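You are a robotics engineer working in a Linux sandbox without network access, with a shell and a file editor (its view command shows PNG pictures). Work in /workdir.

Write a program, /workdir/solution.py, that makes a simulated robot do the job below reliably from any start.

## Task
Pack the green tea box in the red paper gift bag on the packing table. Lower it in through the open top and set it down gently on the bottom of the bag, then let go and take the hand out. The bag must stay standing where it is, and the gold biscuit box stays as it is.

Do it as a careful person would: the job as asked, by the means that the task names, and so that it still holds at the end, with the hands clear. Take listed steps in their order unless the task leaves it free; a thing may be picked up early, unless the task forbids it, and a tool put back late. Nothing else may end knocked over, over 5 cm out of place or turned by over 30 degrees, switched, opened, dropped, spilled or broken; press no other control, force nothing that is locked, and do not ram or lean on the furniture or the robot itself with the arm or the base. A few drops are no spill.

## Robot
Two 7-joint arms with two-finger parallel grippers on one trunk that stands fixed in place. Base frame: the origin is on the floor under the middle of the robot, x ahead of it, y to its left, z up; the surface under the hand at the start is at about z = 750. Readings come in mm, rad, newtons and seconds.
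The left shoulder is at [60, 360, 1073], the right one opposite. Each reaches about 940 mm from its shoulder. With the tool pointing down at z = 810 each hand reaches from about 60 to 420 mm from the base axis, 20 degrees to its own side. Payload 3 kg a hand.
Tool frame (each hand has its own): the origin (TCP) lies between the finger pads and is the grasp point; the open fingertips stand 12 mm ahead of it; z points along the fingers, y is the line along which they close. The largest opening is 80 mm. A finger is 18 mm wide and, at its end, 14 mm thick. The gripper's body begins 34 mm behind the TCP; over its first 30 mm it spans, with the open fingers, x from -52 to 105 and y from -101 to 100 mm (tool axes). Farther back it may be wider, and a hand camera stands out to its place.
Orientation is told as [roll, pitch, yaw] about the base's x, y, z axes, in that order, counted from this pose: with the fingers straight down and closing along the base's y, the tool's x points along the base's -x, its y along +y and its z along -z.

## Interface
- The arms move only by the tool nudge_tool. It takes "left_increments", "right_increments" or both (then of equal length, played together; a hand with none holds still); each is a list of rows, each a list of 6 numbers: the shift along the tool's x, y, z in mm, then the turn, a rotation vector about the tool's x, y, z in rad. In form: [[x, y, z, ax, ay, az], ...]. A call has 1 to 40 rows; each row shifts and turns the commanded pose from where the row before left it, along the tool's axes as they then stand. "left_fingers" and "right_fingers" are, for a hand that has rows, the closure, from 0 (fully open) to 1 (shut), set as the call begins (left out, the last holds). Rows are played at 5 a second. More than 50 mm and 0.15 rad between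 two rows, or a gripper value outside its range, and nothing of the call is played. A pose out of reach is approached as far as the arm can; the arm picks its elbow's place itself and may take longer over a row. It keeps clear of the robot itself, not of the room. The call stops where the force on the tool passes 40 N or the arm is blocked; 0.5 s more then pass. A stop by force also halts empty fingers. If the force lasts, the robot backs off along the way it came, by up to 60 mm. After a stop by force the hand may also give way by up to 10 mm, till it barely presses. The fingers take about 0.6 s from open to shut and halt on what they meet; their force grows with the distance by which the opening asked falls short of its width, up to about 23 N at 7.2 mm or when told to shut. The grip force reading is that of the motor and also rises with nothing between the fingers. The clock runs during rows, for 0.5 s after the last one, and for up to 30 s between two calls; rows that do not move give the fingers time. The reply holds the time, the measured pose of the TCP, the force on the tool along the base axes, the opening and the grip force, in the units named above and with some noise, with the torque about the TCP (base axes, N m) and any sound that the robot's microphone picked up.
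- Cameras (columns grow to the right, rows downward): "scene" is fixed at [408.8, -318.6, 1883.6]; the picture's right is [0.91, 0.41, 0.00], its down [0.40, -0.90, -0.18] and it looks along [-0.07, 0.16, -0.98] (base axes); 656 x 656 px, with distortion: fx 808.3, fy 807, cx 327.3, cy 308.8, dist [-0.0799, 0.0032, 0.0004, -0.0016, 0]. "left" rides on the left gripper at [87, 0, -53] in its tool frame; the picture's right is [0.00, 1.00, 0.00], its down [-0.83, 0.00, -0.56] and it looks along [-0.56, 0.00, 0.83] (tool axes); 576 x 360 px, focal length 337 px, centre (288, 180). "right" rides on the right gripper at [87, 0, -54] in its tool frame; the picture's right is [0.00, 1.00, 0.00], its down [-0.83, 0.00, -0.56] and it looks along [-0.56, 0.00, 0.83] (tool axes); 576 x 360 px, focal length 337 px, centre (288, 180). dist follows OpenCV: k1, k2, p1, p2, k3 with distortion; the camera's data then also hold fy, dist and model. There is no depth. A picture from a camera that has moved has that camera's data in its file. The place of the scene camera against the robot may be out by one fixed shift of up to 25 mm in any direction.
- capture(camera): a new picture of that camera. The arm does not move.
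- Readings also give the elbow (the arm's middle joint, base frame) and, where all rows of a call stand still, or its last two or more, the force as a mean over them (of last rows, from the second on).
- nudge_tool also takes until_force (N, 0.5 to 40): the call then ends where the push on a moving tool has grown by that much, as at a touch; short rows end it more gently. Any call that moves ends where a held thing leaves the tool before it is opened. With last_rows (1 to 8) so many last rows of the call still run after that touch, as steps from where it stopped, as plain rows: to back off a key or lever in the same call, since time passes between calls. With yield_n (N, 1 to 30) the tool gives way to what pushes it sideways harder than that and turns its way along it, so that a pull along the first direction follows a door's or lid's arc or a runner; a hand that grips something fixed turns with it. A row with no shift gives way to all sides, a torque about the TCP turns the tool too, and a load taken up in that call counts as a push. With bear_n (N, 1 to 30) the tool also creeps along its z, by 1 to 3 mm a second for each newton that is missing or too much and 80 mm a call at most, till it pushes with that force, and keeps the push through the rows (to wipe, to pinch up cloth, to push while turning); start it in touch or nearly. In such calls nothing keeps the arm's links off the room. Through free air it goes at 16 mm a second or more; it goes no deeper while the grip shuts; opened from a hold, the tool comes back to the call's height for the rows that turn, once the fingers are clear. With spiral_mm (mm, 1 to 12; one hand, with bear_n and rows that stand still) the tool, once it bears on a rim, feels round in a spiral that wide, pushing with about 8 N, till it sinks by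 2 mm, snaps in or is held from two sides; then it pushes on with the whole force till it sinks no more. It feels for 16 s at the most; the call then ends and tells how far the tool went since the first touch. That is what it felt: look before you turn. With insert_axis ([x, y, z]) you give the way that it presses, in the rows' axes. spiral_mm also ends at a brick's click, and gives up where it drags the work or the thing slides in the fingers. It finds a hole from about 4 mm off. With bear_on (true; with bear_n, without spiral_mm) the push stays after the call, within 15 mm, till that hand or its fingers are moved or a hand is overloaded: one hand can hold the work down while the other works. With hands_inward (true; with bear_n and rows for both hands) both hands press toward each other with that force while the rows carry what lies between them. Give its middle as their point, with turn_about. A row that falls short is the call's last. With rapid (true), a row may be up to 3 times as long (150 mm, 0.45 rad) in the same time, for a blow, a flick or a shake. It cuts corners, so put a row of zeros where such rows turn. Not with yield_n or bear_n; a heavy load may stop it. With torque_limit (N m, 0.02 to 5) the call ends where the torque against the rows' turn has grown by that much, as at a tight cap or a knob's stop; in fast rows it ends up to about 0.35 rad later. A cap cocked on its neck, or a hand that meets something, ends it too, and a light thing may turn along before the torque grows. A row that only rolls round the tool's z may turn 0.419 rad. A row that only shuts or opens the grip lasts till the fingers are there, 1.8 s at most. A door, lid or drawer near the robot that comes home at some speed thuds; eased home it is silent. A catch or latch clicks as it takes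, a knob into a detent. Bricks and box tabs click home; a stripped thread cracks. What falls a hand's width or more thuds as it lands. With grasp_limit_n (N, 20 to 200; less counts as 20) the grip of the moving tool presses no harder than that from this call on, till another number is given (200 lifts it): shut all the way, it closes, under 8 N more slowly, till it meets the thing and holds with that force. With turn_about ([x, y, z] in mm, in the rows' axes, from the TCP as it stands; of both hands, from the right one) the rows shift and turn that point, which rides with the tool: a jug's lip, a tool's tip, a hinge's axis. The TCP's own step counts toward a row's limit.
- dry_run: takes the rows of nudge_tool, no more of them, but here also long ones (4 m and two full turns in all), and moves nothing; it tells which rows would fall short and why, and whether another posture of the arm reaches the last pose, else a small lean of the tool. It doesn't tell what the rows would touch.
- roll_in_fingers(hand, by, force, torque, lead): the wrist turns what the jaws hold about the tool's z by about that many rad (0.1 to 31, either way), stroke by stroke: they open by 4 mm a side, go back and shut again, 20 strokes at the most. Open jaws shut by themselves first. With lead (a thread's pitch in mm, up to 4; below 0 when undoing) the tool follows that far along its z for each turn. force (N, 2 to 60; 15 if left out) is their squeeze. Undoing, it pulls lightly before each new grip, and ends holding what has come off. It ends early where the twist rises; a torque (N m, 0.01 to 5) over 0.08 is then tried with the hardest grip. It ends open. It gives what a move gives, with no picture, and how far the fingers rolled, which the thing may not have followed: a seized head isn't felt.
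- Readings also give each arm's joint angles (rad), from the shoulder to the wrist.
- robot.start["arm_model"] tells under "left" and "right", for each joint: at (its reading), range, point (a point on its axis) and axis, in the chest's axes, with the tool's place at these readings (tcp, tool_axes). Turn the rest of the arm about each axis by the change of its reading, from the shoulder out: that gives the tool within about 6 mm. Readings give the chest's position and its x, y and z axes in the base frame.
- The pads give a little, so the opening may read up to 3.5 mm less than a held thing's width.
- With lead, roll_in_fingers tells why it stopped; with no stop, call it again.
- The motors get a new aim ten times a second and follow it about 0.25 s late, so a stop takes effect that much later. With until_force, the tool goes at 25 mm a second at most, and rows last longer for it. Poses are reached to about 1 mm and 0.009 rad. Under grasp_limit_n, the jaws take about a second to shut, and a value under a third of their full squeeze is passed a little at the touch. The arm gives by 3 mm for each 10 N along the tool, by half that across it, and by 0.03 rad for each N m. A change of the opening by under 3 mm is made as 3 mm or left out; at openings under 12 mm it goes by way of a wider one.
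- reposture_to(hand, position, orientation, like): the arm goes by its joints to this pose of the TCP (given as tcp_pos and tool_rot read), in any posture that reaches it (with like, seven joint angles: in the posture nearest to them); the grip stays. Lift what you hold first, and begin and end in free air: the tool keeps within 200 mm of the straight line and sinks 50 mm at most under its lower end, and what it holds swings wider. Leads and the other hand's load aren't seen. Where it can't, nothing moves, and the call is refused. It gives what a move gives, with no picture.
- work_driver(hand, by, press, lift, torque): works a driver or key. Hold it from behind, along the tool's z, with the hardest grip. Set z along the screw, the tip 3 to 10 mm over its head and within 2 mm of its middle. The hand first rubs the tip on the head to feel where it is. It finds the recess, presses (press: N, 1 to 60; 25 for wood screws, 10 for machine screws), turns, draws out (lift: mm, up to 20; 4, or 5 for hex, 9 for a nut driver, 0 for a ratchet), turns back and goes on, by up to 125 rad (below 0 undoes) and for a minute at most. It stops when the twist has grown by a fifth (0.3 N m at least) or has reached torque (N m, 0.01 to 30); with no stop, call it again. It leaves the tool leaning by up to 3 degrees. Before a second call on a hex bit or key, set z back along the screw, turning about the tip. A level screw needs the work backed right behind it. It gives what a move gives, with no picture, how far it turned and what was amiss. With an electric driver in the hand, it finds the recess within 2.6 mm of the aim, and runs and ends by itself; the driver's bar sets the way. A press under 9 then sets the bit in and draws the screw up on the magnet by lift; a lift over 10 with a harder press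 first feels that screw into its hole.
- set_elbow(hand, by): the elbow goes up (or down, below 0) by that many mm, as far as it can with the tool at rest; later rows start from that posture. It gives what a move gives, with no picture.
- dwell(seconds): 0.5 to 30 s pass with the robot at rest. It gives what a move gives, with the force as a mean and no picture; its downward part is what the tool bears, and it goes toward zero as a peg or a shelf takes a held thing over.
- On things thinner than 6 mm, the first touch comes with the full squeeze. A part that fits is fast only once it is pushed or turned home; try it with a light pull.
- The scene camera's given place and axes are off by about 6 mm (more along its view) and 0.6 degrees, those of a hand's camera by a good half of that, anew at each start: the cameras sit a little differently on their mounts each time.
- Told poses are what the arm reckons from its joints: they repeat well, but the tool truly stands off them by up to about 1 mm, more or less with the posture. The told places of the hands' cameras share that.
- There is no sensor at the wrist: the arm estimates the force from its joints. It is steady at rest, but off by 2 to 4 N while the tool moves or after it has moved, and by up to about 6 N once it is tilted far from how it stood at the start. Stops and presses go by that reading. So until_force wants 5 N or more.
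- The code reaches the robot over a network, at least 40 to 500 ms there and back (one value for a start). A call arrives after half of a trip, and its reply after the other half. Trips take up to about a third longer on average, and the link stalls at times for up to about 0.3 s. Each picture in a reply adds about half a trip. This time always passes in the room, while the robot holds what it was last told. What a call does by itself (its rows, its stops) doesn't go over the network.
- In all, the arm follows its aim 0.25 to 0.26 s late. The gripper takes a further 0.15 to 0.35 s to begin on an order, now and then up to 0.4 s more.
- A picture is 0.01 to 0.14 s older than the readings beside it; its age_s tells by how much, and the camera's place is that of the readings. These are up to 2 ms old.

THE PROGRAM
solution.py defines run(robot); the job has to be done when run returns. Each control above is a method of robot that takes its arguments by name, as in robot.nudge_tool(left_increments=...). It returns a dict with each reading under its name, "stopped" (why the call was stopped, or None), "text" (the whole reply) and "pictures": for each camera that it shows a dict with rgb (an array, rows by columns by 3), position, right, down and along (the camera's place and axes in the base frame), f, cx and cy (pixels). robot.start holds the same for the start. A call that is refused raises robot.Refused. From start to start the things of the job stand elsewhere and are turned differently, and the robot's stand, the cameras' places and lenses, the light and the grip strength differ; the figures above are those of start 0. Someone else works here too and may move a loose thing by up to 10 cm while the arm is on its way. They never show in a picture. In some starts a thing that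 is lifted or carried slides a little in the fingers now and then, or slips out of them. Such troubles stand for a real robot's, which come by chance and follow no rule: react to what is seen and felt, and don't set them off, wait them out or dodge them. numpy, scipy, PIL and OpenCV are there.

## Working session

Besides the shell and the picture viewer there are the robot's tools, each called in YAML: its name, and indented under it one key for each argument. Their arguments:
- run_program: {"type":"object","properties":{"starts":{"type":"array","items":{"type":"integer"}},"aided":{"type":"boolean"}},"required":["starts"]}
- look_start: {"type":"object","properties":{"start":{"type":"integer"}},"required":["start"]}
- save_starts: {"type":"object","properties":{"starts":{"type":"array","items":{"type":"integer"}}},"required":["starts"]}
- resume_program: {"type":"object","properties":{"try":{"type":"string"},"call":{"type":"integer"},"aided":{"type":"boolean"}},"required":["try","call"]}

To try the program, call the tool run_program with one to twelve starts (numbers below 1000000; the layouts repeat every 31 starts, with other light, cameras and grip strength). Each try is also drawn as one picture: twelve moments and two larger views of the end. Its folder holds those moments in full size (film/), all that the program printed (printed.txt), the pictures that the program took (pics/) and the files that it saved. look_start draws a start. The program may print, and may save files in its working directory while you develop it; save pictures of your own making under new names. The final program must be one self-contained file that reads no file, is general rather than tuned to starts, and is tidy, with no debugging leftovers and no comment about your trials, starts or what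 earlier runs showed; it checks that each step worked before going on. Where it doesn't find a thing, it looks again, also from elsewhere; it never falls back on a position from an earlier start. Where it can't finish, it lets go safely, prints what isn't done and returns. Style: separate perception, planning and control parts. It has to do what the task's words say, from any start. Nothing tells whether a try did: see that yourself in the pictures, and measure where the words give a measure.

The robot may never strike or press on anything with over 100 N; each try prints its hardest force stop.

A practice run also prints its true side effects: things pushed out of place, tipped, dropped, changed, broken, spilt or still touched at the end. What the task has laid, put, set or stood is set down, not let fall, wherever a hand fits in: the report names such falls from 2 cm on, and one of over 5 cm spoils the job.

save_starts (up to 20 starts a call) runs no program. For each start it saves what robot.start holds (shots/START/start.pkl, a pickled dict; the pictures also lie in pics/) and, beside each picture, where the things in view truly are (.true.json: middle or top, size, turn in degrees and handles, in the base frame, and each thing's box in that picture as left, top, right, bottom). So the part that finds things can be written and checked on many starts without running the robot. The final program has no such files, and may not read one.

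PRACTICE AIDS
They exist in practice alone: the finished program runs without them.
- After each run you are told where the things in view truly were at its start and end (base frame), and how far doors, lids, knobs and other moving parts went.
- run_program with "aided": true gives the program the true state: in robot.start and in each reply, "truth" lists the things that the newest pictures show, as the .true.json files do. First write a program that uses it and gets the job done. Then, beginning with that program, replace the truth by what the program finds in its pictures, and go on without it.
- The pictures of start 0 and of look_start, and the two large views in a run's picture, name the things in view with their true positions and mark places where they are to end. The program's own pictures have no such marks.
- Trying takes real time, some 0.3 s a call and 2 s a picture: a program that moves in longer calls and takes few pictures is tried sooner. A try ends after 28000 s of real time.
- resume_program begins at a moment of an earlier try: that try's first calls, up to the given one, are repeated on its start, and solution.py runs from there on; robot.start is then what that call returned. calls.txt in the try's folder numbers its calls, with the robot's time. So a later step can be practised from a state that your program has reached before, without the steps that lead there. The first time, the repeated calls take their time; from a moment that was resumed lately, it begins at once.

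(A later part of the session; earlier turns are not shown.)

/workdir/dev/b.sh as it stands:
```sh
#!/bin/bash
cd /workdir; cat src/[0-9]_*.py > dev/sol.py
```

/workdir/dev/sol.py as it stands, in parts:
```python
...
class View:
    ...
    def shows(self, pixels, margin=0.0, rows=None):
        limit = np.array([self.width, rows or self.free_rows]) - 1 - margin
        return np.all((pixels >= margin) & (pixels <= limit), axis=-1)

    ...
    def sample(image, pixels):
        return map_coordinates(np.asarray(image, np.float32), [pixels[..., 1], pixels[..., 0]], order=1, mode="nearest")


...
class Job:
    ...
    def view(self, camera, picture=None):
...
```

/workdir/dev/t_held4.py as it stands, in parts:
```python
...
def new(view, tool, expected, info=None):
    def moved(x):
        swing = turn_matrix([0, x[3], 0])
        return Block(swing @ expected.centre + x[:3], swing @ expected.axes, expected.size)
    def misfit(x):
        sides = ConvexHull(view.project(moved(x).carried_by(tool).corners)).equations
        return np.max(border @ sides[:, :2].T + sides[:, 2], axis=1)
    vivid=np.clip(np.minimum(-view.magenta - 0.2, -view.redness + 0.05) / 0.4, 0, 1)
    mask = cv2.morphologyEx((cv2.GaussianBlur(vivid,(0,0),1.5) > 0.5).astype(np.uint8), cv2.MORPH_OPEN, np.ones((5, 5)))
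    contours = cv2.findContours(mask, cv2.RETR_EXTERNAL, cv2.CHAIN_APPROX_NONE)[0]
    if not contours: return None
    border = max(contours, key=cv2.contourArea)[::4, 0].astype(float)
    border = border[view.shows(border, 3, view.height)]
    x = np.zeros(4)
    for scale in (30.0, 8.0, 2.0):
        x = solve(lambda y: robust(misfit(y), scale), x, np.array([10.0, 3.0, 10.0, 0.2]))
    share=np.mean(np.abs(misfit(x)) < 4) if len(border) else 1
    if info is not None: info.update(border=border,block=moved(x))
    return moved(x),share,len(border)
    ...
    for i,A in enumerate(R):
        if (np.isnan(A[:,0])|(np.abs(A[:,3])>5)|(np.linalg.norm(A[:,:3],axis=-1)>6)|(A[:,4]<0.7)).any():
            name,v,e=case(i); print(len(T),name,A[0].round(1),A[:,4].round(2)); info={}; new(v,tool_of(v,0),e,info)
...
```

```bash
cd /workdir && cat src/4_job.py
```

```text
# ======================================================================================================
# The job
# ======================================================================================================

MOST_ROUNDS, MOST_SETBACKS_IN_A_ROW, MOST_PEN_ROUNDS = 60, 6, 5
SEARCH_PLACES = [np.array([x, y, TABLE_Z]) for x in (500.0, 800.0) for y in (0.0, 350.0, -350.0, 650.0)]
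ALL_ROUND = np.pi / 2 * np.arange(4)

# The looks at the tea box: how far aside in x and y, from what distance, and the match that will do.
TEA_LOOKS = ((0, 0, 400, 0.85), (0, 0, 400, 0.85), (60, 0, 450, 0.85), (-60, 0, 450, 0.8), (0, 60, 450, 0.7),
             (0, 0, 370, 0.7))


def round_about(place):
    return [place + 180 * direction(bearing) for bearing in ALL_ROUND]


class Job:
    def __init__(self, robot):
        self.body, self.scene = Body(robot), Scene()
        self.mounts = dict.fromkeys(CAMERAS, np.zeros(6))
        self.uncalibrated = set(HANDS)
        self.hands = list(HANDS)        # in the order of preference
        self.packers = []               # those that reach into the bag
        self.table_views = []           # from above by the free hands, since the last setback
        self.taken_from = None          # the hand's pose at the last grasp
        self.as_found = None            # the bag, the gold box and the pen before anything was handled
        self.has_slipped = self.set_down_in_bag = False
        self.note_roughly([self.view(camera, robot.start["pictures"].get(camera)) for camera in CAMERAS])

    # ---- Looking ----

    def view(self, camera, picture=None):
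        view = View(picture or self.body.picture(camera), camera in HANDS, self.mounts[camera])
        if camera in self.uncalibrated and not self.body.loads[camera]:
            mount = fit_mount(view.mounted(np.zeros(6)), self.body.tool(camera), self.body.opening(camera))
            if mount is not None:
                self.mounts[camera] = view.mount = mount
                self.uncalibrated.remove(camera)
        if camera in HANDS and not self.body.loads[camera] and view.origin[2] > RIM_Z:
            self.table_views.append(view)
        return view

    def note_roughly(self, views):
        """Fill in what is not known from the best of these pictures."""
        if not self.scene.bag:
            score, bag = max(map(guess_bag, views), key=lambda guess: guess[0])
            self.scene.bag = bag if score > 0.22 else None
        if not self.scene.tea:
            self.scene.tea = best_box(map(sight_tea, views), 0.45)
        if not self.scene.gold:
            self.scene.gold = best_box(map(sight_gold, views), 0.6)

    def look_at(self, target, headings, distance):
        """A picture from above by a free hand; None if none gets there."""
        stances = [stance for stance in self.stances() if not stance.load]
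        motion = plan_look(stances, target, headings, distance, self.scene.everything)
        if not motion:
            return None
        self.travel(motion)
        return self.view(motion.hand)

    def search(self, name):
        """Look about until the bag or the tea box is known roughly."""
        if not getattr(self.scene, name):
            self.note_roughly([self.view(camera) for camera in CAMERAS])
        for place in SEARCH_PLACES:
            if getattr(self.scene, name):
                return
            view = self.look_at(place, (0.0, np.pi), 600.0)
            self.note_roughly([view] * bool(view) + [self.view("scene")])
        if not getattr(self.scene, name):
            raise Setback(f"the {name} was not found")

    def measure_bag(self):
        """Fit the bag's rim in a picture from above; gives that picture."""
        for distance in (310.0, 310.0, 340.0, 280.0):
            self.search("bag")
            guess = self.scene.bag
            self.choose_hands()
            view = self.look_at(guess.centre, guess.yaw + ALL_ROUND[1::2], distance)
            if not view:
                continue
            score, rough = guess_bag(view)
            fit = fit_rim(view, rough)
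            if fit.match > 0.6 and fit.length > 600 and fit.ends > 60:
                self.scene.bag = fit.bag
                return view
            self.scene.bag = rough if score > 0.22 else None
        raise Setback("the bag's rim could not be made out")

    def measure_tea(self):
        """Fit the tea box in a picture from above, stepping aside if glare spoils the fit; gives that picture."""
        for aside_x, aside_y, distance, least_match in TEA_LOOKS:
            self.search("tea")
            guess = self.scene.tea
            view = self.look_at(guess.centre + [aside_x, aside_y, guess.size[2] / 2], guess.yaw + ALL_ROUND, distance)
            if not view:
                continue
            seen = sight_tea(view)
            self.scene.tea = best_box([seen], 0.45)
            if seen and seen.whole and seen.match > least_match and flat_distance(seen.block.centre, guess.centre) < 50:
                return view
        raise Setback("the tea box could not be made out")

    def measure_gold(self, view):
        """Fit the gold box in that picture, or in one of its own if it stands near the tea box and is not seen well."""
        def fits_in(view):
            seen = view and sight_gold(view)
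            if seen and seen.match > 0.7 and (seen.whole or not self.scene.gold):
                self.scene.gold = seen.block
                return seen.whole
            return False

        if not fits_in(view) and self.scene.gold and flat_distance(self.scene.gold.centre, self.scene.tea.centre) < 250:
            fits_in(self.look_at(self.scene.gold.centre + UPRIGHT[2] / 2 * UP, self.scene.gold.yaw + ALL_ROUND, 400.0))

    def find_pen(self, places):
        """The pen in the hands' latest pictures, else where the scene camera has it or at those places; or None."""
        pen = first_of(map(sight_pen, reversed(self.table_views)))
        if pen:
            return pen
        hint = sight_pen(self.view("scene"))
        views = (self.look_at(place, ALL_ROUND, 450.0) for place in ([hint.centre] if hint else []) + places)
        return first_of(map(sight_pen, filter(None, views)))

    def survey(self):
        """Measure the things anew; gives whether the tea box is seen in the bag."""
        view = self.measure_bag()
        seen = sight_tea(view)
        if seen and self.scene.bag.holds(seen.block):
            return True
        view = self.measure_tea()
        if self.scene.bag.holds(self.scene.tea):
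            return True
        self.measure_gold(view)
        return False

    def check_load(self, hand):
        """See how the box sits in the fingers now; gives the picture."""
        view = self.view(hand)
        load = sight_held_box(view, self.body.tool(hand), self.body.loads[hand])
        if load:
            self.body.loads[hand] = load
        return view, bool(load)

    # ---- Moving ----

    def stances(self):
        """How the arms stand, and then the other postures that a free arm could change to."""
        present = [self.body.stance(hand) for hand in self.hands]
        others = [repostured(stance, swivel) for stance in present for swivel in SWIVELS if not stance.load]
        return present + [stance for stance in others if stance]

    def choose_hands(self):
        """Prefer an arm that can pack, and of those the one nearer to its work."""
        self.packers = [hand for hand in HANDS if can_pack(self.body.stance(hand), self.scene)]
        things = [thing.centre for thing in (self.scene.bag, self.scene.tea) if thing]
        farthest = {hand: max(flat_distance(chain.shoulder, thing) for thing in things)
                    for hand, chain in self.body.chains.items()}
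        self.hands.sort(key=lambda hand: (hand not in self.packers, farthest[hand]))

    def make_room(self, *motions):
        """Take the other arm out of the way of these motions, if it is in it."""
        busy, other = self.body.stance(motions[0].hand), HANDS[1 - HANDS.index(motions[0].hand)]
        swept = np.vstack([motion.spheres for motion in motions])
        gap = gap_between(self.body.stance(other).spheres, swept)
        if gap > 35.0:
            return
        postures = [stance for stance in self.stances() if stance.chain.hand == other]
        motion = first_of(plan_giving_way(idle, busy, swept, self.scene.everything, margin)
                          for margin in (50.0, 15.0) if margin > gap for idle in postures)
        if motion:
            self.body.assume(motion.start)
            self.body.move(other, motion.waypoints)
        elif gap < 0:
            raise Setback("the other arm can't get out of the way")

    def travel(self, motion, *then, pace=None):
        self.make_room(motion, *then)
        self.body.assume(motion.start)
        self.body.move(motion.hand, motion.waypoints, pace)

    def come_close(self, approach, *then):
        """Bring the open hand over the tea box and see that it is still where it was; gives the box."""
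        self.body.set_fingers(approach.hand, approach.start.opening)
        self.travel(approach, *then)
        view = self.view(approach.hand)
        seen = refit_box(view, view.green, self.scene.tea, (40, 20, 12, 8))
        if seen.match < 0.6 or displacement(seen.block, self.scene.tea, 45.0) > 10:
            raise Setback("the tea box has moved")
        return seen.block

    def pick_up(self, pick, *then):
        """Close the fingers on the tea box; gives the hand."""
        body, hand = self.body, pick.approach.hand
        self.scene.tea = self.come_close(pick.approach, pick.descent, *then)
        pose = pick.grip.on(self.scene.tea)
        try:
            body.feel_along(hand, [pose.backed(STAND_OFF - 10), pose])
            expected = self.scene.tea.seen_from(body.tool(hand))
            between = sight_held_box(self.view(hand), body.tool(hand), expected)
            if not between or np.linalg.norm(between.centre - expected.centre) > 7:
                raise Setback("the tea box is not between the fingers")
            body.take(hand, replace(between, centre=between.centre * [1, 0, 1]))
        except Setback:
            body.set_fingers(hand, pick.grip.opening)
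            body.move(hand, [pose.backed(STAND_OFF)], GENTLE_PACE)
            raise
        self.taken_from = body.pose(hand)
        return hand

    def carry_to(self, hand, poses, planned=None):
        """Take the held box to just above the table, level, with the hand at the first of these places that will do."""
        stance = self.body.stance(hand)
        level = (replace(pose, lean=level_lean(pose, stance.load)) for pose in poses)
        motion = first_of(plan_put(stance, pose, self.scene.bystanders, margin, floor)
                          for pose in level for margins in MARGINS for floor in FLOORS for margin in margins) or planned
        if not motion:
            raise Setback("there is no room to put the box down")
        self.travel(replace(motion, start=stance), pace=GENTLE_PACE)

    def put_down(self, hand, poses, planned=None):
        """Stand the held box on the table with the hand at one of these places, and draw the hand back."""
        body = self.body
        self.carry_to(hand, poses, planned)
        self.check_load(hand)
        if abs(level_lean(body.pose(hand), body.loads[hand]) - body.pose(hand).lean) > np.radians(4):
            self.carry_to(hand, [body.pose(hand)])
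        self.let_go(hand, 28.0)
        body.back_off(hand, STAND_OFF)

    def put_back(self, hand):
        """Stand the held box where it came from, or just where it is if it may have met the table there."""
        body, box = self.body, self.body.loads[hand].carried_by(self.body.tool(hand))
        if box.corners[:, 2].min() > SLIDE_FLOOR + 10.0 or self.scene.bag.holds(box):
            self.put_down(hand, poses_to_put_back(body.stance(hand), self.taken_from, self.scene))
        else:
            body.move(hand, [body.pose(hand).shifted(15 * UP)], GENTLE_PACE)
            self.let_go(hand, np.inf)
            body.back_off(hand, STAND_OFF)

    def let_go(self, hand, slack):
        self.body.touch_down(hand, slack)
        self.scene.tea = as_resting(self.body.loads[hand].carried_by(self.body.tool(hand)))
        self.body.set_fingers(hand, RELEASE_OPENING)

    def hover_over_bag(self, hand):
        """Carry the held box over the bag's mouth, following the bag if it has been moved; gives the way in.

        The box hides most of the rim from this hand's camera; where that leaves doubt, the free hand looks.
        """
        body, bag_steady = self.body, False
        for _ in range(3):
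            bag, packing = self.scene.bag, plan_packing(body.stance(hand), self.scene)
            if not packing:
                raise Setback("the hand can't get into the bag from here")
            self.travel(packing.carry, packing.descent)
            view, load_seen = self.check_load(hand)
            lean = level_lean(packing.descent.end.pose, body.loads[hand])
            if not load_seen or abs(lean - PACKING_LEAN) > np.radians(6):
                raise Setback("the box has shifted in the fingers")
            if bag_steady or shows_in_place(view, bag):
                return packing.entry.waypoints(bag, lean)
            self.measure_bag()
            bag_steady = displacement(self.scene.bag, bag, 100.0) < 10
        raise Setback("the bag is not where it was measured")

    # ---- Steps ----

    def pack(self, step):
        """Take the box, lower it to the bottom of the bag, let go and take the hand out."""
        body, hand = self.body, self.pick_up(step.pick, step.lift)
        body.move(hand, step.lift.waypoints[:1], GENTLE_PACE)
        body.move(hand, step.lift.waypoints[1:])
        way_in = self.hover_over_bag(hand)
        way_in.append(resting_pose(way_in[-1], body.loads[hand]).shifted(20 * UP))
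        try:
            body.feel_along(hand, way_in)
            self.let_go(hand, 18.0)
            self.set_down_in_bag = True
        finally:
            height = body.pose(hand).point[2]
            body.move(hand, [pose for pose in reversed(way_in) if pose.point[2] > height], (8.0, 0.03))

    def move(self, step):
        self.put_down(self.pick_up(step.pick, step.carry), [step.carry.end.pose], step.carry)

    def begin_stroke(self, step):
        """Bring the fingertips over the box; gives the hand and its way, fitted to where the box is seen from there."""
        seen = self.come_close(step.approach, step.stroke)
        return step.stroke.hand, [pose.going_with(self.scene.tea, seen) for pose in step.stroke.waypoints]

    def tip(self, step):
        hand, way = self.begin_stroke(step)
        self.body.feel_along(hand, way[:1])
        self.body.move(hand, way[1:], TIP_PACE)
        self.scene.tea = step.after

    def drag(self, step):
        """Bear on the box and slide it; if the fingertips catch on the way, the next step begins from there."""
        body, (hand, way) = self.body, self.begin_stroke(step)
        body.feel_along(hand, [way[0].backed(20.0)])
        if not body.play(hand, [way[0].backed(-8.0)], TOUCH_PACE, until_force=TOUCH_FORCE):
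            raise Setback("the fingertips did not meet the box")
        under_hand = self.scene.tea.seen_from(body.tool(hand))
        body.play(hand, way[1:-1], DRAG_PACE, bear_n=DRAG_FORCE)
        self.scene.tea = as_resting(under_hand.carried_by(body.tool(hand)))
        body.play(hand, [body.pose(hand).shifted(STAND_OFF * UP)], LOADED_PACE)

    def choose_step(self):
        """Plan; if nothing can be done, see more of the table round the tea box and beside the bag, and plan again."""
        tea, bag = self.scene.tea, self.scene.bag
        round_tea = [(place, ALL_ROUND, 450.0) for place in round_about(tea.centre)]
        beside_bag = [(bag.point(0, across, 0), bag.yaw + ALL_ROUND[1::2], 520.0) for across in (200, -200)]
        for looks in ([], round_tea + beside_bag):
            for look in looks:
                self.look_at(*look)
            self.scene.clutter = Clutter(self.table_views, self.scene.tea)
            self.choose_hands()
            step = self.packers and StepPlanner(self.stances(), self.packers).next_step(self.scene)
            if step:
                return step
        raise Setback("no arm finds a way to take the box into the bag")

    def clear_hands(self):
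        """Stand a held box down, open the fingers and take the hands up."""
        for hand in HANDS:
            if self.body.loads[hand]:
                self.put_back(hand)
            self.body.set_fingers(hand, max(self.body.opening(hand), RELEASE_OPENING))
            stance = self.body.stance(hand)
            lift = lowest(stance.spheres[:len(HAND_SPHERES)]) < RIM_Z and plan_lift(stance, self.scene.everything)
            if lift:
                self.travel(lift)

    # ---- After a fall ----

    def lay_pen_back(self, pen, before):
        for place in round_about((pen.centre + before.centre) / 2) + [pen.centre]:
            view = self.look_at(place, pen.yaw + ALL_ROUND, 450.0)
        pen = (view and sight_pen(view)) or pen
        self.scene.clutter = Clutter(self.table_views, pen)
        step = plan_pen_return(self.stances(), pen, before, self.scene.bystanders)
        if not step:
            raise Setback("no arm finds a way to lay the pen back")
        body, pick, hand = self.body, step.pick, step.carry.hand
        body.set_fingers(hand, PEN_OPENING)
        self.travel(pick.approach, pick.descent, step.carry)
        if pen_match(self.view(hand), pen) < 0.5:
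            raise Setback("the pen has moved")
        try:
            body.feel_along(hand, pick.descent.waypoints)
            body.take(hand, pick.loaded.load)
            body.play(hand, step.carry.waypoints, GENTLE_PACE)
            body.touch_down(hand, 6.0)
        finally:
            body.set_fingers(hand, PEN_OPENING)
            body.back_off(hand, STAND_OFF)

    def restore_pen(self, before):
        """Lay the pen back if it has been pushed away; gives whether it is seen in its place."""
        for _ in range(MOST_PEN_ROUNDS):
            try:
                self.clear_hands()
                self.table_views = []
                pen = self.find_pen([before.centre] + round_about(before.centre) + SEARCH_PLACES)
                if not pen or is_in_place(pen, before):
                    return bool(pen)
                self.lay_pen_back(pen, before)
            except Setback as setback:
                print(f"Setback: {setback}.")
        return False

    def gold_stands(self, before):
        views = (self.look_at(place, before.yaw + ALL_ROUND, 420.0)
                 for place in [before.centre] + round_about(before.centre))
        gold = first_of(best_box([sight_gold(view)], 0.6) for view in views if view)
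        return bool(gold) and displacement(gold, before, 45.0) < 50.0

    def see_to_surroundings(self):
        """Check what the falling box may have hit. Only the pen is put right: bag and gold box are to be left alone."""
        bag, gold, pen = self.as_found
        if pen and not self.restore_pen(pen):
            print("Not done: the pen is not back in its place.")
        if displacement(self.scene.bag, bag, 100.0) > 50.0:
            print("Not done: the bag does not stand where it stood.")
        if gold and not self.gold_stands(gold):
            print("Not done: the gold box does not stand as it stood.")

    # ---- The whole ----

    def pack_tea(self):
        """Go on step by step until the tea box is seen in the bag; gives whether it is."""
        setbacks = 0
        for _ in range(MOST_ROUNDS):
            try:
                self.clear_hands()
                if self.survey():
                    return True
                if not self.as_found:
                    self.as_found = self.scene.bag, self.scene.gold, self.find_pen(round_about(self.scene.tea.centre))
                step = self.choose_step()
                {Pack: self.pack, Move: self.move, Tip: self.tip, Drag: self.drag}[type(step)](step)
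                setbacks = 0
            except Slip as slip:
                print(f"Setback: {slip}.")
                self.scene.tea = Block.resting(slip.place, 0.0, UPRIGHT)
                self.has_slipped, self.table_views = True, []
            except Setback as setback:
                print(f"Setback: {setback}.")
                setbacks, self.table_views = setbacks + 1, []
                if setbacks == MOST_SETBACKS_IN_A_ROW:
                    break
        return False

    def run(self):
        packed = self.pack_tea()
        if not packed:
            print("Not done: the tea box is not packed in the bag.")
        elif not self.set_down_in_bag:
            print("Not done: the tea box is in the bag, but it fell in and was not set down.")
        else:
            print("The tea box is packed in the bag.")
        try:
            if packed and self.has_slipped:
                self.see_to_surroundings()
            self.clear_hands()
        except Setback as setback:
            print(f"Not done: the last checks and the clearing of the hands were cut short, as {setback}.")


def run(robot):
    Job(robot).run()
```

```bash
cd /workdir && bash dev/b.sh; time python dev/t_held4.py 2>&1 | tail -40
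```

```text
 [ 9.6   1.1  21.12  1.78]
 [19.22  1.78 25.46  7.29]]
0 043_start127/pics/020_left.png [ -0.3   0.4   1.5   0.6   0.7 276. ] [0.67 0.67 0.67]
1 043_start128/pics/020_right.png [  1.7   0.3  -0.4   0.1   0.7 233. ] [0.66 0.66 0.66]
2 043_start128/pics/036_right.png [  1.8   0.2  -0.3  -0.    0.7 230. ] [0.68 0.68 0.68]
3 043_start128/pics/049_right.png [  1.7   0.1  -0.3  -0.1   0.7 229. ] [0.69 0.69 0.69]
4 044_start128/pics/020_right.png [  0.5   0.2  -0.7  -0.1   0.7 236. ] [0.68 0.68 0.68]
5 044_start140/pics/014_left.png [  2.5   0.7   2.6   4.7   0.5 254. ] [0.53 0.53 0.53]
6 044_start143/pics/051_left.png [ 7.6 -0.2  1.1  6.4  0.6 89. ] [0.58 0.58 0.57]
7 044_start143/pics/060_left.png [ 7.6 -0.1  1.1  6.4  0.5 86. ] [0.53 0.53 0.53]
8 045_start147/pics/024_right.png [  6.5   0.1   0.2   6.6   0.3 228. ] [0.32 0.32 0.32]
9 045_start152/pics/239_left.png [  4.9  -0.1   1.7   5.9   0.5 201. ] [0.45 0.45 0.45]
10 047_start158/pics/166_left.png [ -1.5  -1.    1.    0.7   0.7 283. ] [0.69 0.69 0.69]
11 049_start152/pics/441_left.png [  6.4  -0.    0.9   6.4   0.5 164. ] [0.49 0.49 0.49]
12 050_start131/pics/399_right.png [ -5.7   0.6   3.6  -0.    1.  199. ] [0.99 0.99 0.99]
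13 051_start174/pics/039_left.png [  2.6  -0.7   1.4   4.4   0.4 273. ] [0.44 0.44 0.44]
14 051_start178/pics/143_right.png [  7.3   0.2   1.7   6.7   0.4 204. ] [0.42 0.42 0.42]
15 051_start180/pics/047_right.png [ -3.1   0.   22.4  -0.    0.9 204. ] [0.89 0.89 0.89]
16 058_start152/pics/093_left.png [  6.6  -0.    1.    6.5   0.3 191. ] [0.32 0.32 0.32]
17 058_start170/pics/031_right.png [  5.6   0.6   2.3   7.9   0.4 268. ] [0.43 0.43 0.43]
18 066_start207/pics/015_left.png [  2.4  -0.9   1.2   4.    0.5 243. ] [0.52 0.52 0.52]
19 058_start115 12  d[-1.3  1.5  1.8] swing0.8 [ 14.1   0.6  17.7   0.8   1.  218. ] [1. 1. 1.]
20 058_start115 13  d[-7.6 -0.7  0.7] swing-10.1 [-10.6   0.4   3.7  -9.3   0.8 197. ] [0.75 0.75 0.75]
21 058_start148 4  d[ 5.5  1.  20.9] swing-0.4 [  4.1   0.4  20.8  -1.3   1.  189. ] [1. 1. 1.]
22 058_start167 8  d[ 1.8  1.9 23.3] swing-0.6 [  1.8   0.9  23.5  -0.8   1.  180. ] [0.99 0.99 0.99]
23 058_start178 25  d[11.3 -1.8 19.8] swing-0.8 [  9.9   0.   19.5  -1.6   1.  238. ] [1. 1. 1.]
24 058_start188 17  d[-14.7   0.8  19.6] swing0.2 [-16.1  -0.3  22.   -0.    1.  130. ] [1. 1. 1.]
25 058_start188 54  d[-18.6  -0.9  23.5] swing3.7 [-21.7  -0.2  21.2   3.7   1.  178. ] [1. 1. 1.]
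26 064_start105 4  d[-2.9  1.1 21.7] swing0.5 [ -4.6   0.5  22.9   0.3   1.  174. ] [0.99 0.99 0.99]
27 064_start123 4  d[-12.9  -1.5  20.3] swing-1.7 [-15.2   0.2  21.6  -1.4   1.  130. ] [1. 1. 1.]
28 064_start126 16  d[-11.5   2.8  22.9] swing0.9 [-13.8   0.9  24.6   0.7   0.9 177. ] [0.92 0.92 0.92]
29 064_start135 5  d[-17.3  -1.4  18.4] swing0.1 [-19.2  -0.6  21.1   0.5   1.  146. ] [1. 1. 1.]
30 064_start135 49  d[-4.4 -0.2 24.8] swing-2.1 [ -5.5   0.5  25.9  -2.1   1.  169. ] [0.96 0.96 0.96]
31 064_start135 68  d[-1.9 -1.5  1.7] swing-0.2 [ -4.4  -0.4   4.   -0.5   1.  177. ] [1. 1. 1.]
32 064_start136 11  d[-2.6  0.2  1.6] swing-0.4 [ -8.9   0.5  -0.1  -6.1   0.4 287. ] [0.36 0.36 0.36]
33 064_start136 75  d[-2.6 -0.2  2.9] swing-1.0 [ -3.9   0.3   5.2  -0.4   1.  177. ] [1. 1. 1.]
34 064_start136 106  d[-1.5  1.5  1.7] swing-0.5 [ -4.1   0.5   5.2  -0.6   1.  177. ] [1. 1. 1.]
35 064_start136 125  d[-1.4  1.8  1.4] swing0.2 [ -4.9   0.4   4.8  -0.1   1.  178. ] [1. 1. 1.]
36 064_start136 146  d[-12.    1.9  16.6] swing-0.6 [-14.7   0.1  20.8  -0.    1.  177. ] [1. 1. 1.]
37 064_start180 20  d[-3.3 -0.5 24. ] swing0.4 [ -2.7  -0.5  25.2   0.8   1.  193. ] [0.99 0.99 0.99]
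real	0m30.343s
user	0m50.261s
sys	0m1.420s
```

View /workdir/dev/m.png

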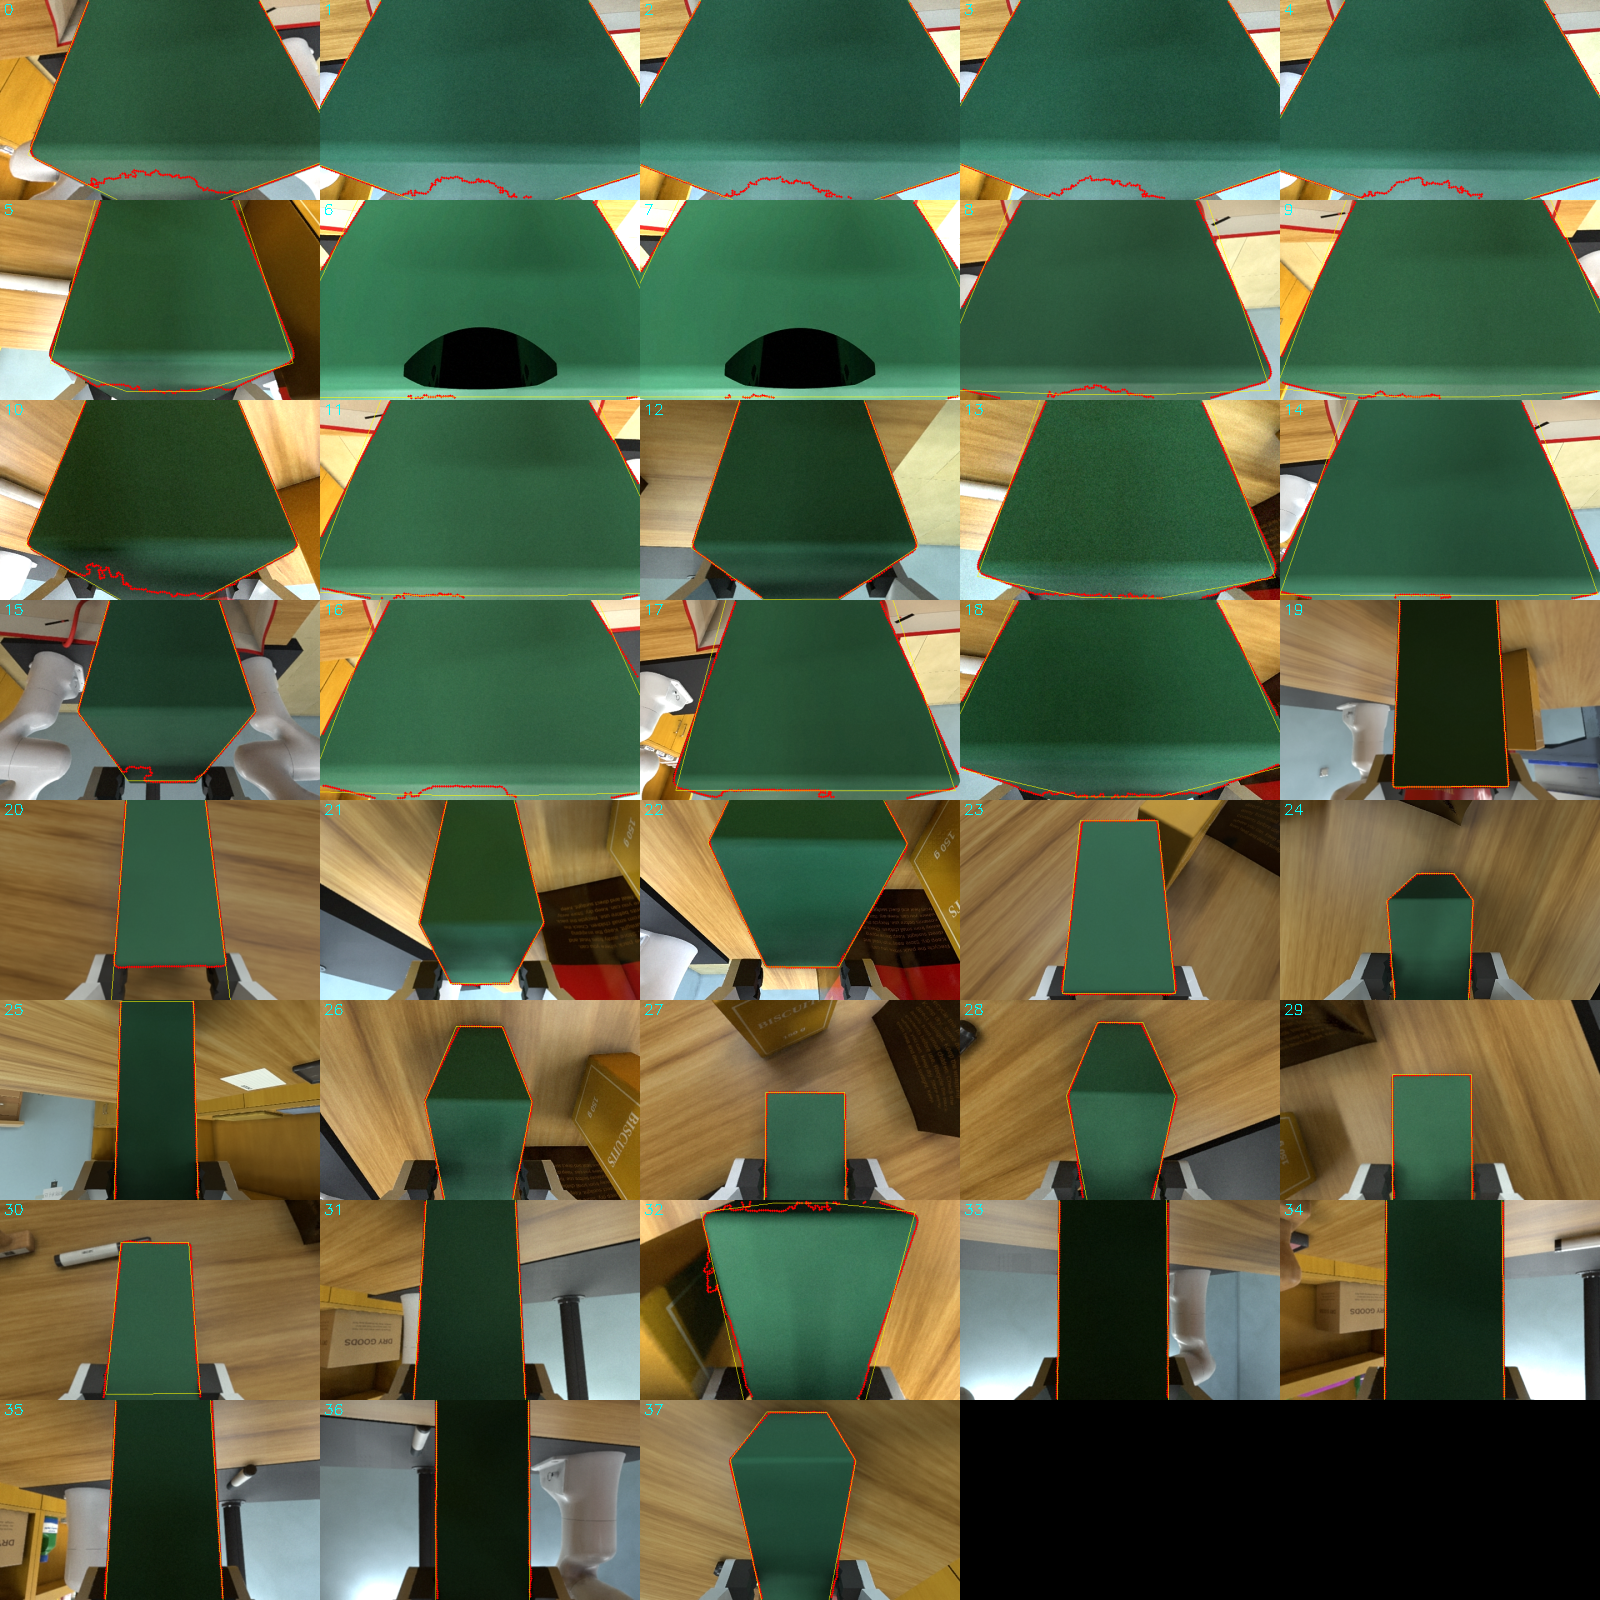

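```bash
cd /workdir && python - <<'E'
import re
s=open('dev/t_held4.py').read()
s=s.replace("""    border = border[view.shows(border, 3, view.height)]
""","""    step = cv2.morphologyEx(cv2.GaussianBlur(vivid,(0,0),1.5), cv2.MORPH_GRADIENT, np.ones((9, 9)))
    border = border[view.shows(border, 3, view.height) & (view.sample(step, border) > float(os.environ.get('ST',0.6)))]
""")
s=s.replace("(A[:,4]<0.7)","(A[:,4]<0.75)").replace("if (np.isnan(A[:,0])|","if (i<len(L) or A[0,4]<0.9) and (np.isnan(A[:,0])|")
open('dev/t_held4.py','w').write(s)
E
python dev/t_held4.py 2>&1 | tail -40
```

```text
432 151
88
pack share [0.9  0.95 0.99 1.  ] n [ 53.   59.  197.5] std [[1.2  0.49 0.73 0.23]
 [3.02 1.64 1.68 0.55]
 [4.77 2.66 2.91 0.94]]
other share [0.75 0.8  0.92 1.  ] n [130. 130. 177.] std [[ 2.22  0.45  2.11  0.44]
 [ 8.63  1.1  21.12  1.7 ]
 [19.22  1.78 25.46  5.8 ]]
0 050_start131/pics/399_right.png [ -5.8   0.6   3.6  -0.    1.  198. ] [0.99 0.99 0.99]
1 051_start180/pics/047_right.png [ -3.2   0.   22.4  -0.1   1.  172. ] [1. 1. 1.]
2 058_start115 13  d[-7.6 -0.7  0.7] swing-10.1 [-10.6   0.4   3.7  -9.3   0.8 197. ] [0.75 0.75 0.75]
```

View /workdir/dev/m.png

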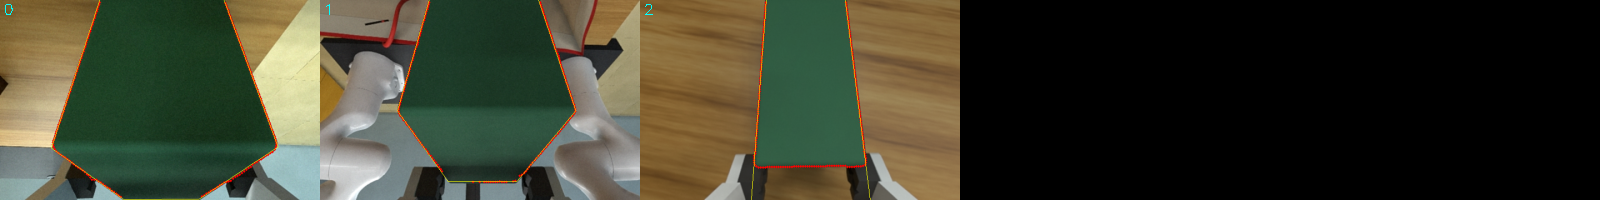

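```bash
cd /workdir && sed -n 130,160p src/1_perception.py; cat dev/ed.py; grep -n "fit_block\|fills_picture\|rows" src/1_perception.py; grep -n "sight_held_box" dev/*.py | grep -v "^dev/sol" | head
```

```text
        profile = sum(View.sample(image, line + k * beside) for k in (-1, 0, 1)) / 3
        step, offsets = profile[:, 6:] - profile[:, :-6], offsets[3:-3]
        best = np.argmax((step * (1 - 0.3 * np.abs(offsets) / reach))[:, 1:-1], axis=1) + 1
        before, peak, after = (step[np.arange(len(best)), best + k] for k in (-1, 0, 1))
        fraction = np.clip(0.25 * (after - before) / np.maximum(2 * peak - before - after, 1e-6), -0.5, 0.5)
        pixels = self.pixels + (offsets[best] + fraction)[:, None] * self.normals
        return Outline(self.weights, pixels, self.normals).select(peak > least_step)

    def misfit(self, view, vertices, mount=None):
        return np.sum((view.project(self.weights @ vertices, mount) - self.pixels) * self.normals, axis=1)


def robust(misfit, scale):
    """Residuals whose squares grow only slowly beyond scale."""
    return np.sign(misfit) * scale * np.sqrt(np.log1p((misfit / scale) ** 2))


def solve(residuals, start, spread):
    """Least squares for a correction that is expected to stay within spread of zero."""
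    def with_prior(scaled):
        return np.concatenate([residuals(scaled * spread), scaled])

    return least_squares(with_prior, start / spread, method="lm", max_nfev=400).x * spread


# ---- The hand camera's place on its mount ------------------------------------------------------------

def fit_mount(view, tool, opening):
    """The correction to a hand camera's told place that puts the black finger pads where it sees them, or None."""
    pad = PAD_OUTLINE + [0, opening / 2, 0]
    pads = [tool.point + (pad * [1, side, 1]) @ tool.axes.T for side in (1, -1)]
def sub(p,a,b):
    s=open(p).read(); assert s.count(a)==1,(p,a,s.count(a)); open(p,'w').write(s.replace(a,b))
def between(p,a,b,new):
    s=open(p).read(); i=s.index(a); j=s.index(b,i) if b else len(s); open(p,'w').write(s[:i]+new+s[j:])
H,V,P,C,J='src/0_head.py','src/1_perception.py','src/2_planning.py','src/3_control.py','src/4_job.py'
24:        self.free_rows = min(self.height, int(picture["cy"] + FINGER_LINE * picture["f"])) if on_hand else self.height
74:    def shows(self, pixels, margin=0.0, rows=None):
75:        limit = np.array([self.width, rows or self.free_rows]) - 1 - margin
108:            rows = np.zeros((len(share), len(vertices)))
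109:            rows[:, a], rows[:, b] = 1 - share, share
110:            weights.append(rows)
201:def fit_block(view, colour, make_block, spread, reaches, rows=None):
206:        outline = outline.select(view.shows(outline.pixels, 3, rows))
222:    return mask[:view.free_rows] > 0
228:    blob = blob[:view.free_rows]
236:    mask[view.free_rows:] = 0
288:    block, matched, in_view = fit_block(view, colour, moved, (20.0, 20.0, 0.3), reaches)
292:def fills_picture(view):
304:    block, matched, in_view = fit_block(view, view.green, moved, spread, reaches, view.height)
305:    seen = matched > max(0.5 * in_view, 30) or (in_view < 60 and fills_picture(view))
dev/fake.py:41:sol.refit_box=lambda *a:Sighting(W.tea,1.0,True); sol.sight_held_box=lambda v,t,e:e
dev/t_207.py:12:    v=load(run+k+'_left.png').mounted(m); t=tool_of(v,'l'); r=sight_held_box(v,t,e); p=Pose.of(t)
dev/t_207.py:19:    sw=turn_matrix([0,rng.normal(0,.01),0]); ee=Block(sw@e.centre+rng.normal(0,1,3)*[1,0,1],sw@e.axes,e.size); r=sight_held_box(v,t,ee)
dev/t_fit.py:31:    v=View(p,True,f.mount); t=time.time(); b=sight_held_box(v,tcp,R,exp)
dev/t_held.py:1:"""sight_held_box on the close pictures of runs without a log: expected box from the picture before."""
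dev/t_held.py:25:            sol.fit_block=spy; s=sight_held_box(v,t,exp); sol.fit_block=fb
dev/t_held4.py:35:            if 'sight_held_box' in line and step and step[0]=='Move':
dev/t_rim.py:39:    b=sight_held_box(View(p,True,v.mount),tcp,R,exp)
dev/tail.py:41:_log("sight_held_box", lambda r, v, t, e: r and f"d{r.centre - e.centre} swing{np.degrees(turn_vector(r.axes @ e.axes.T)[1]):.1f}")
dev/tail_drop.py:41:_log("sight_held_box", lambda r, v, t, e: r and f"d{r.centre - e.centre} swing{np.degrees(turn_vector(r.axes @ e.axes.T)[1]):.1f}")
```

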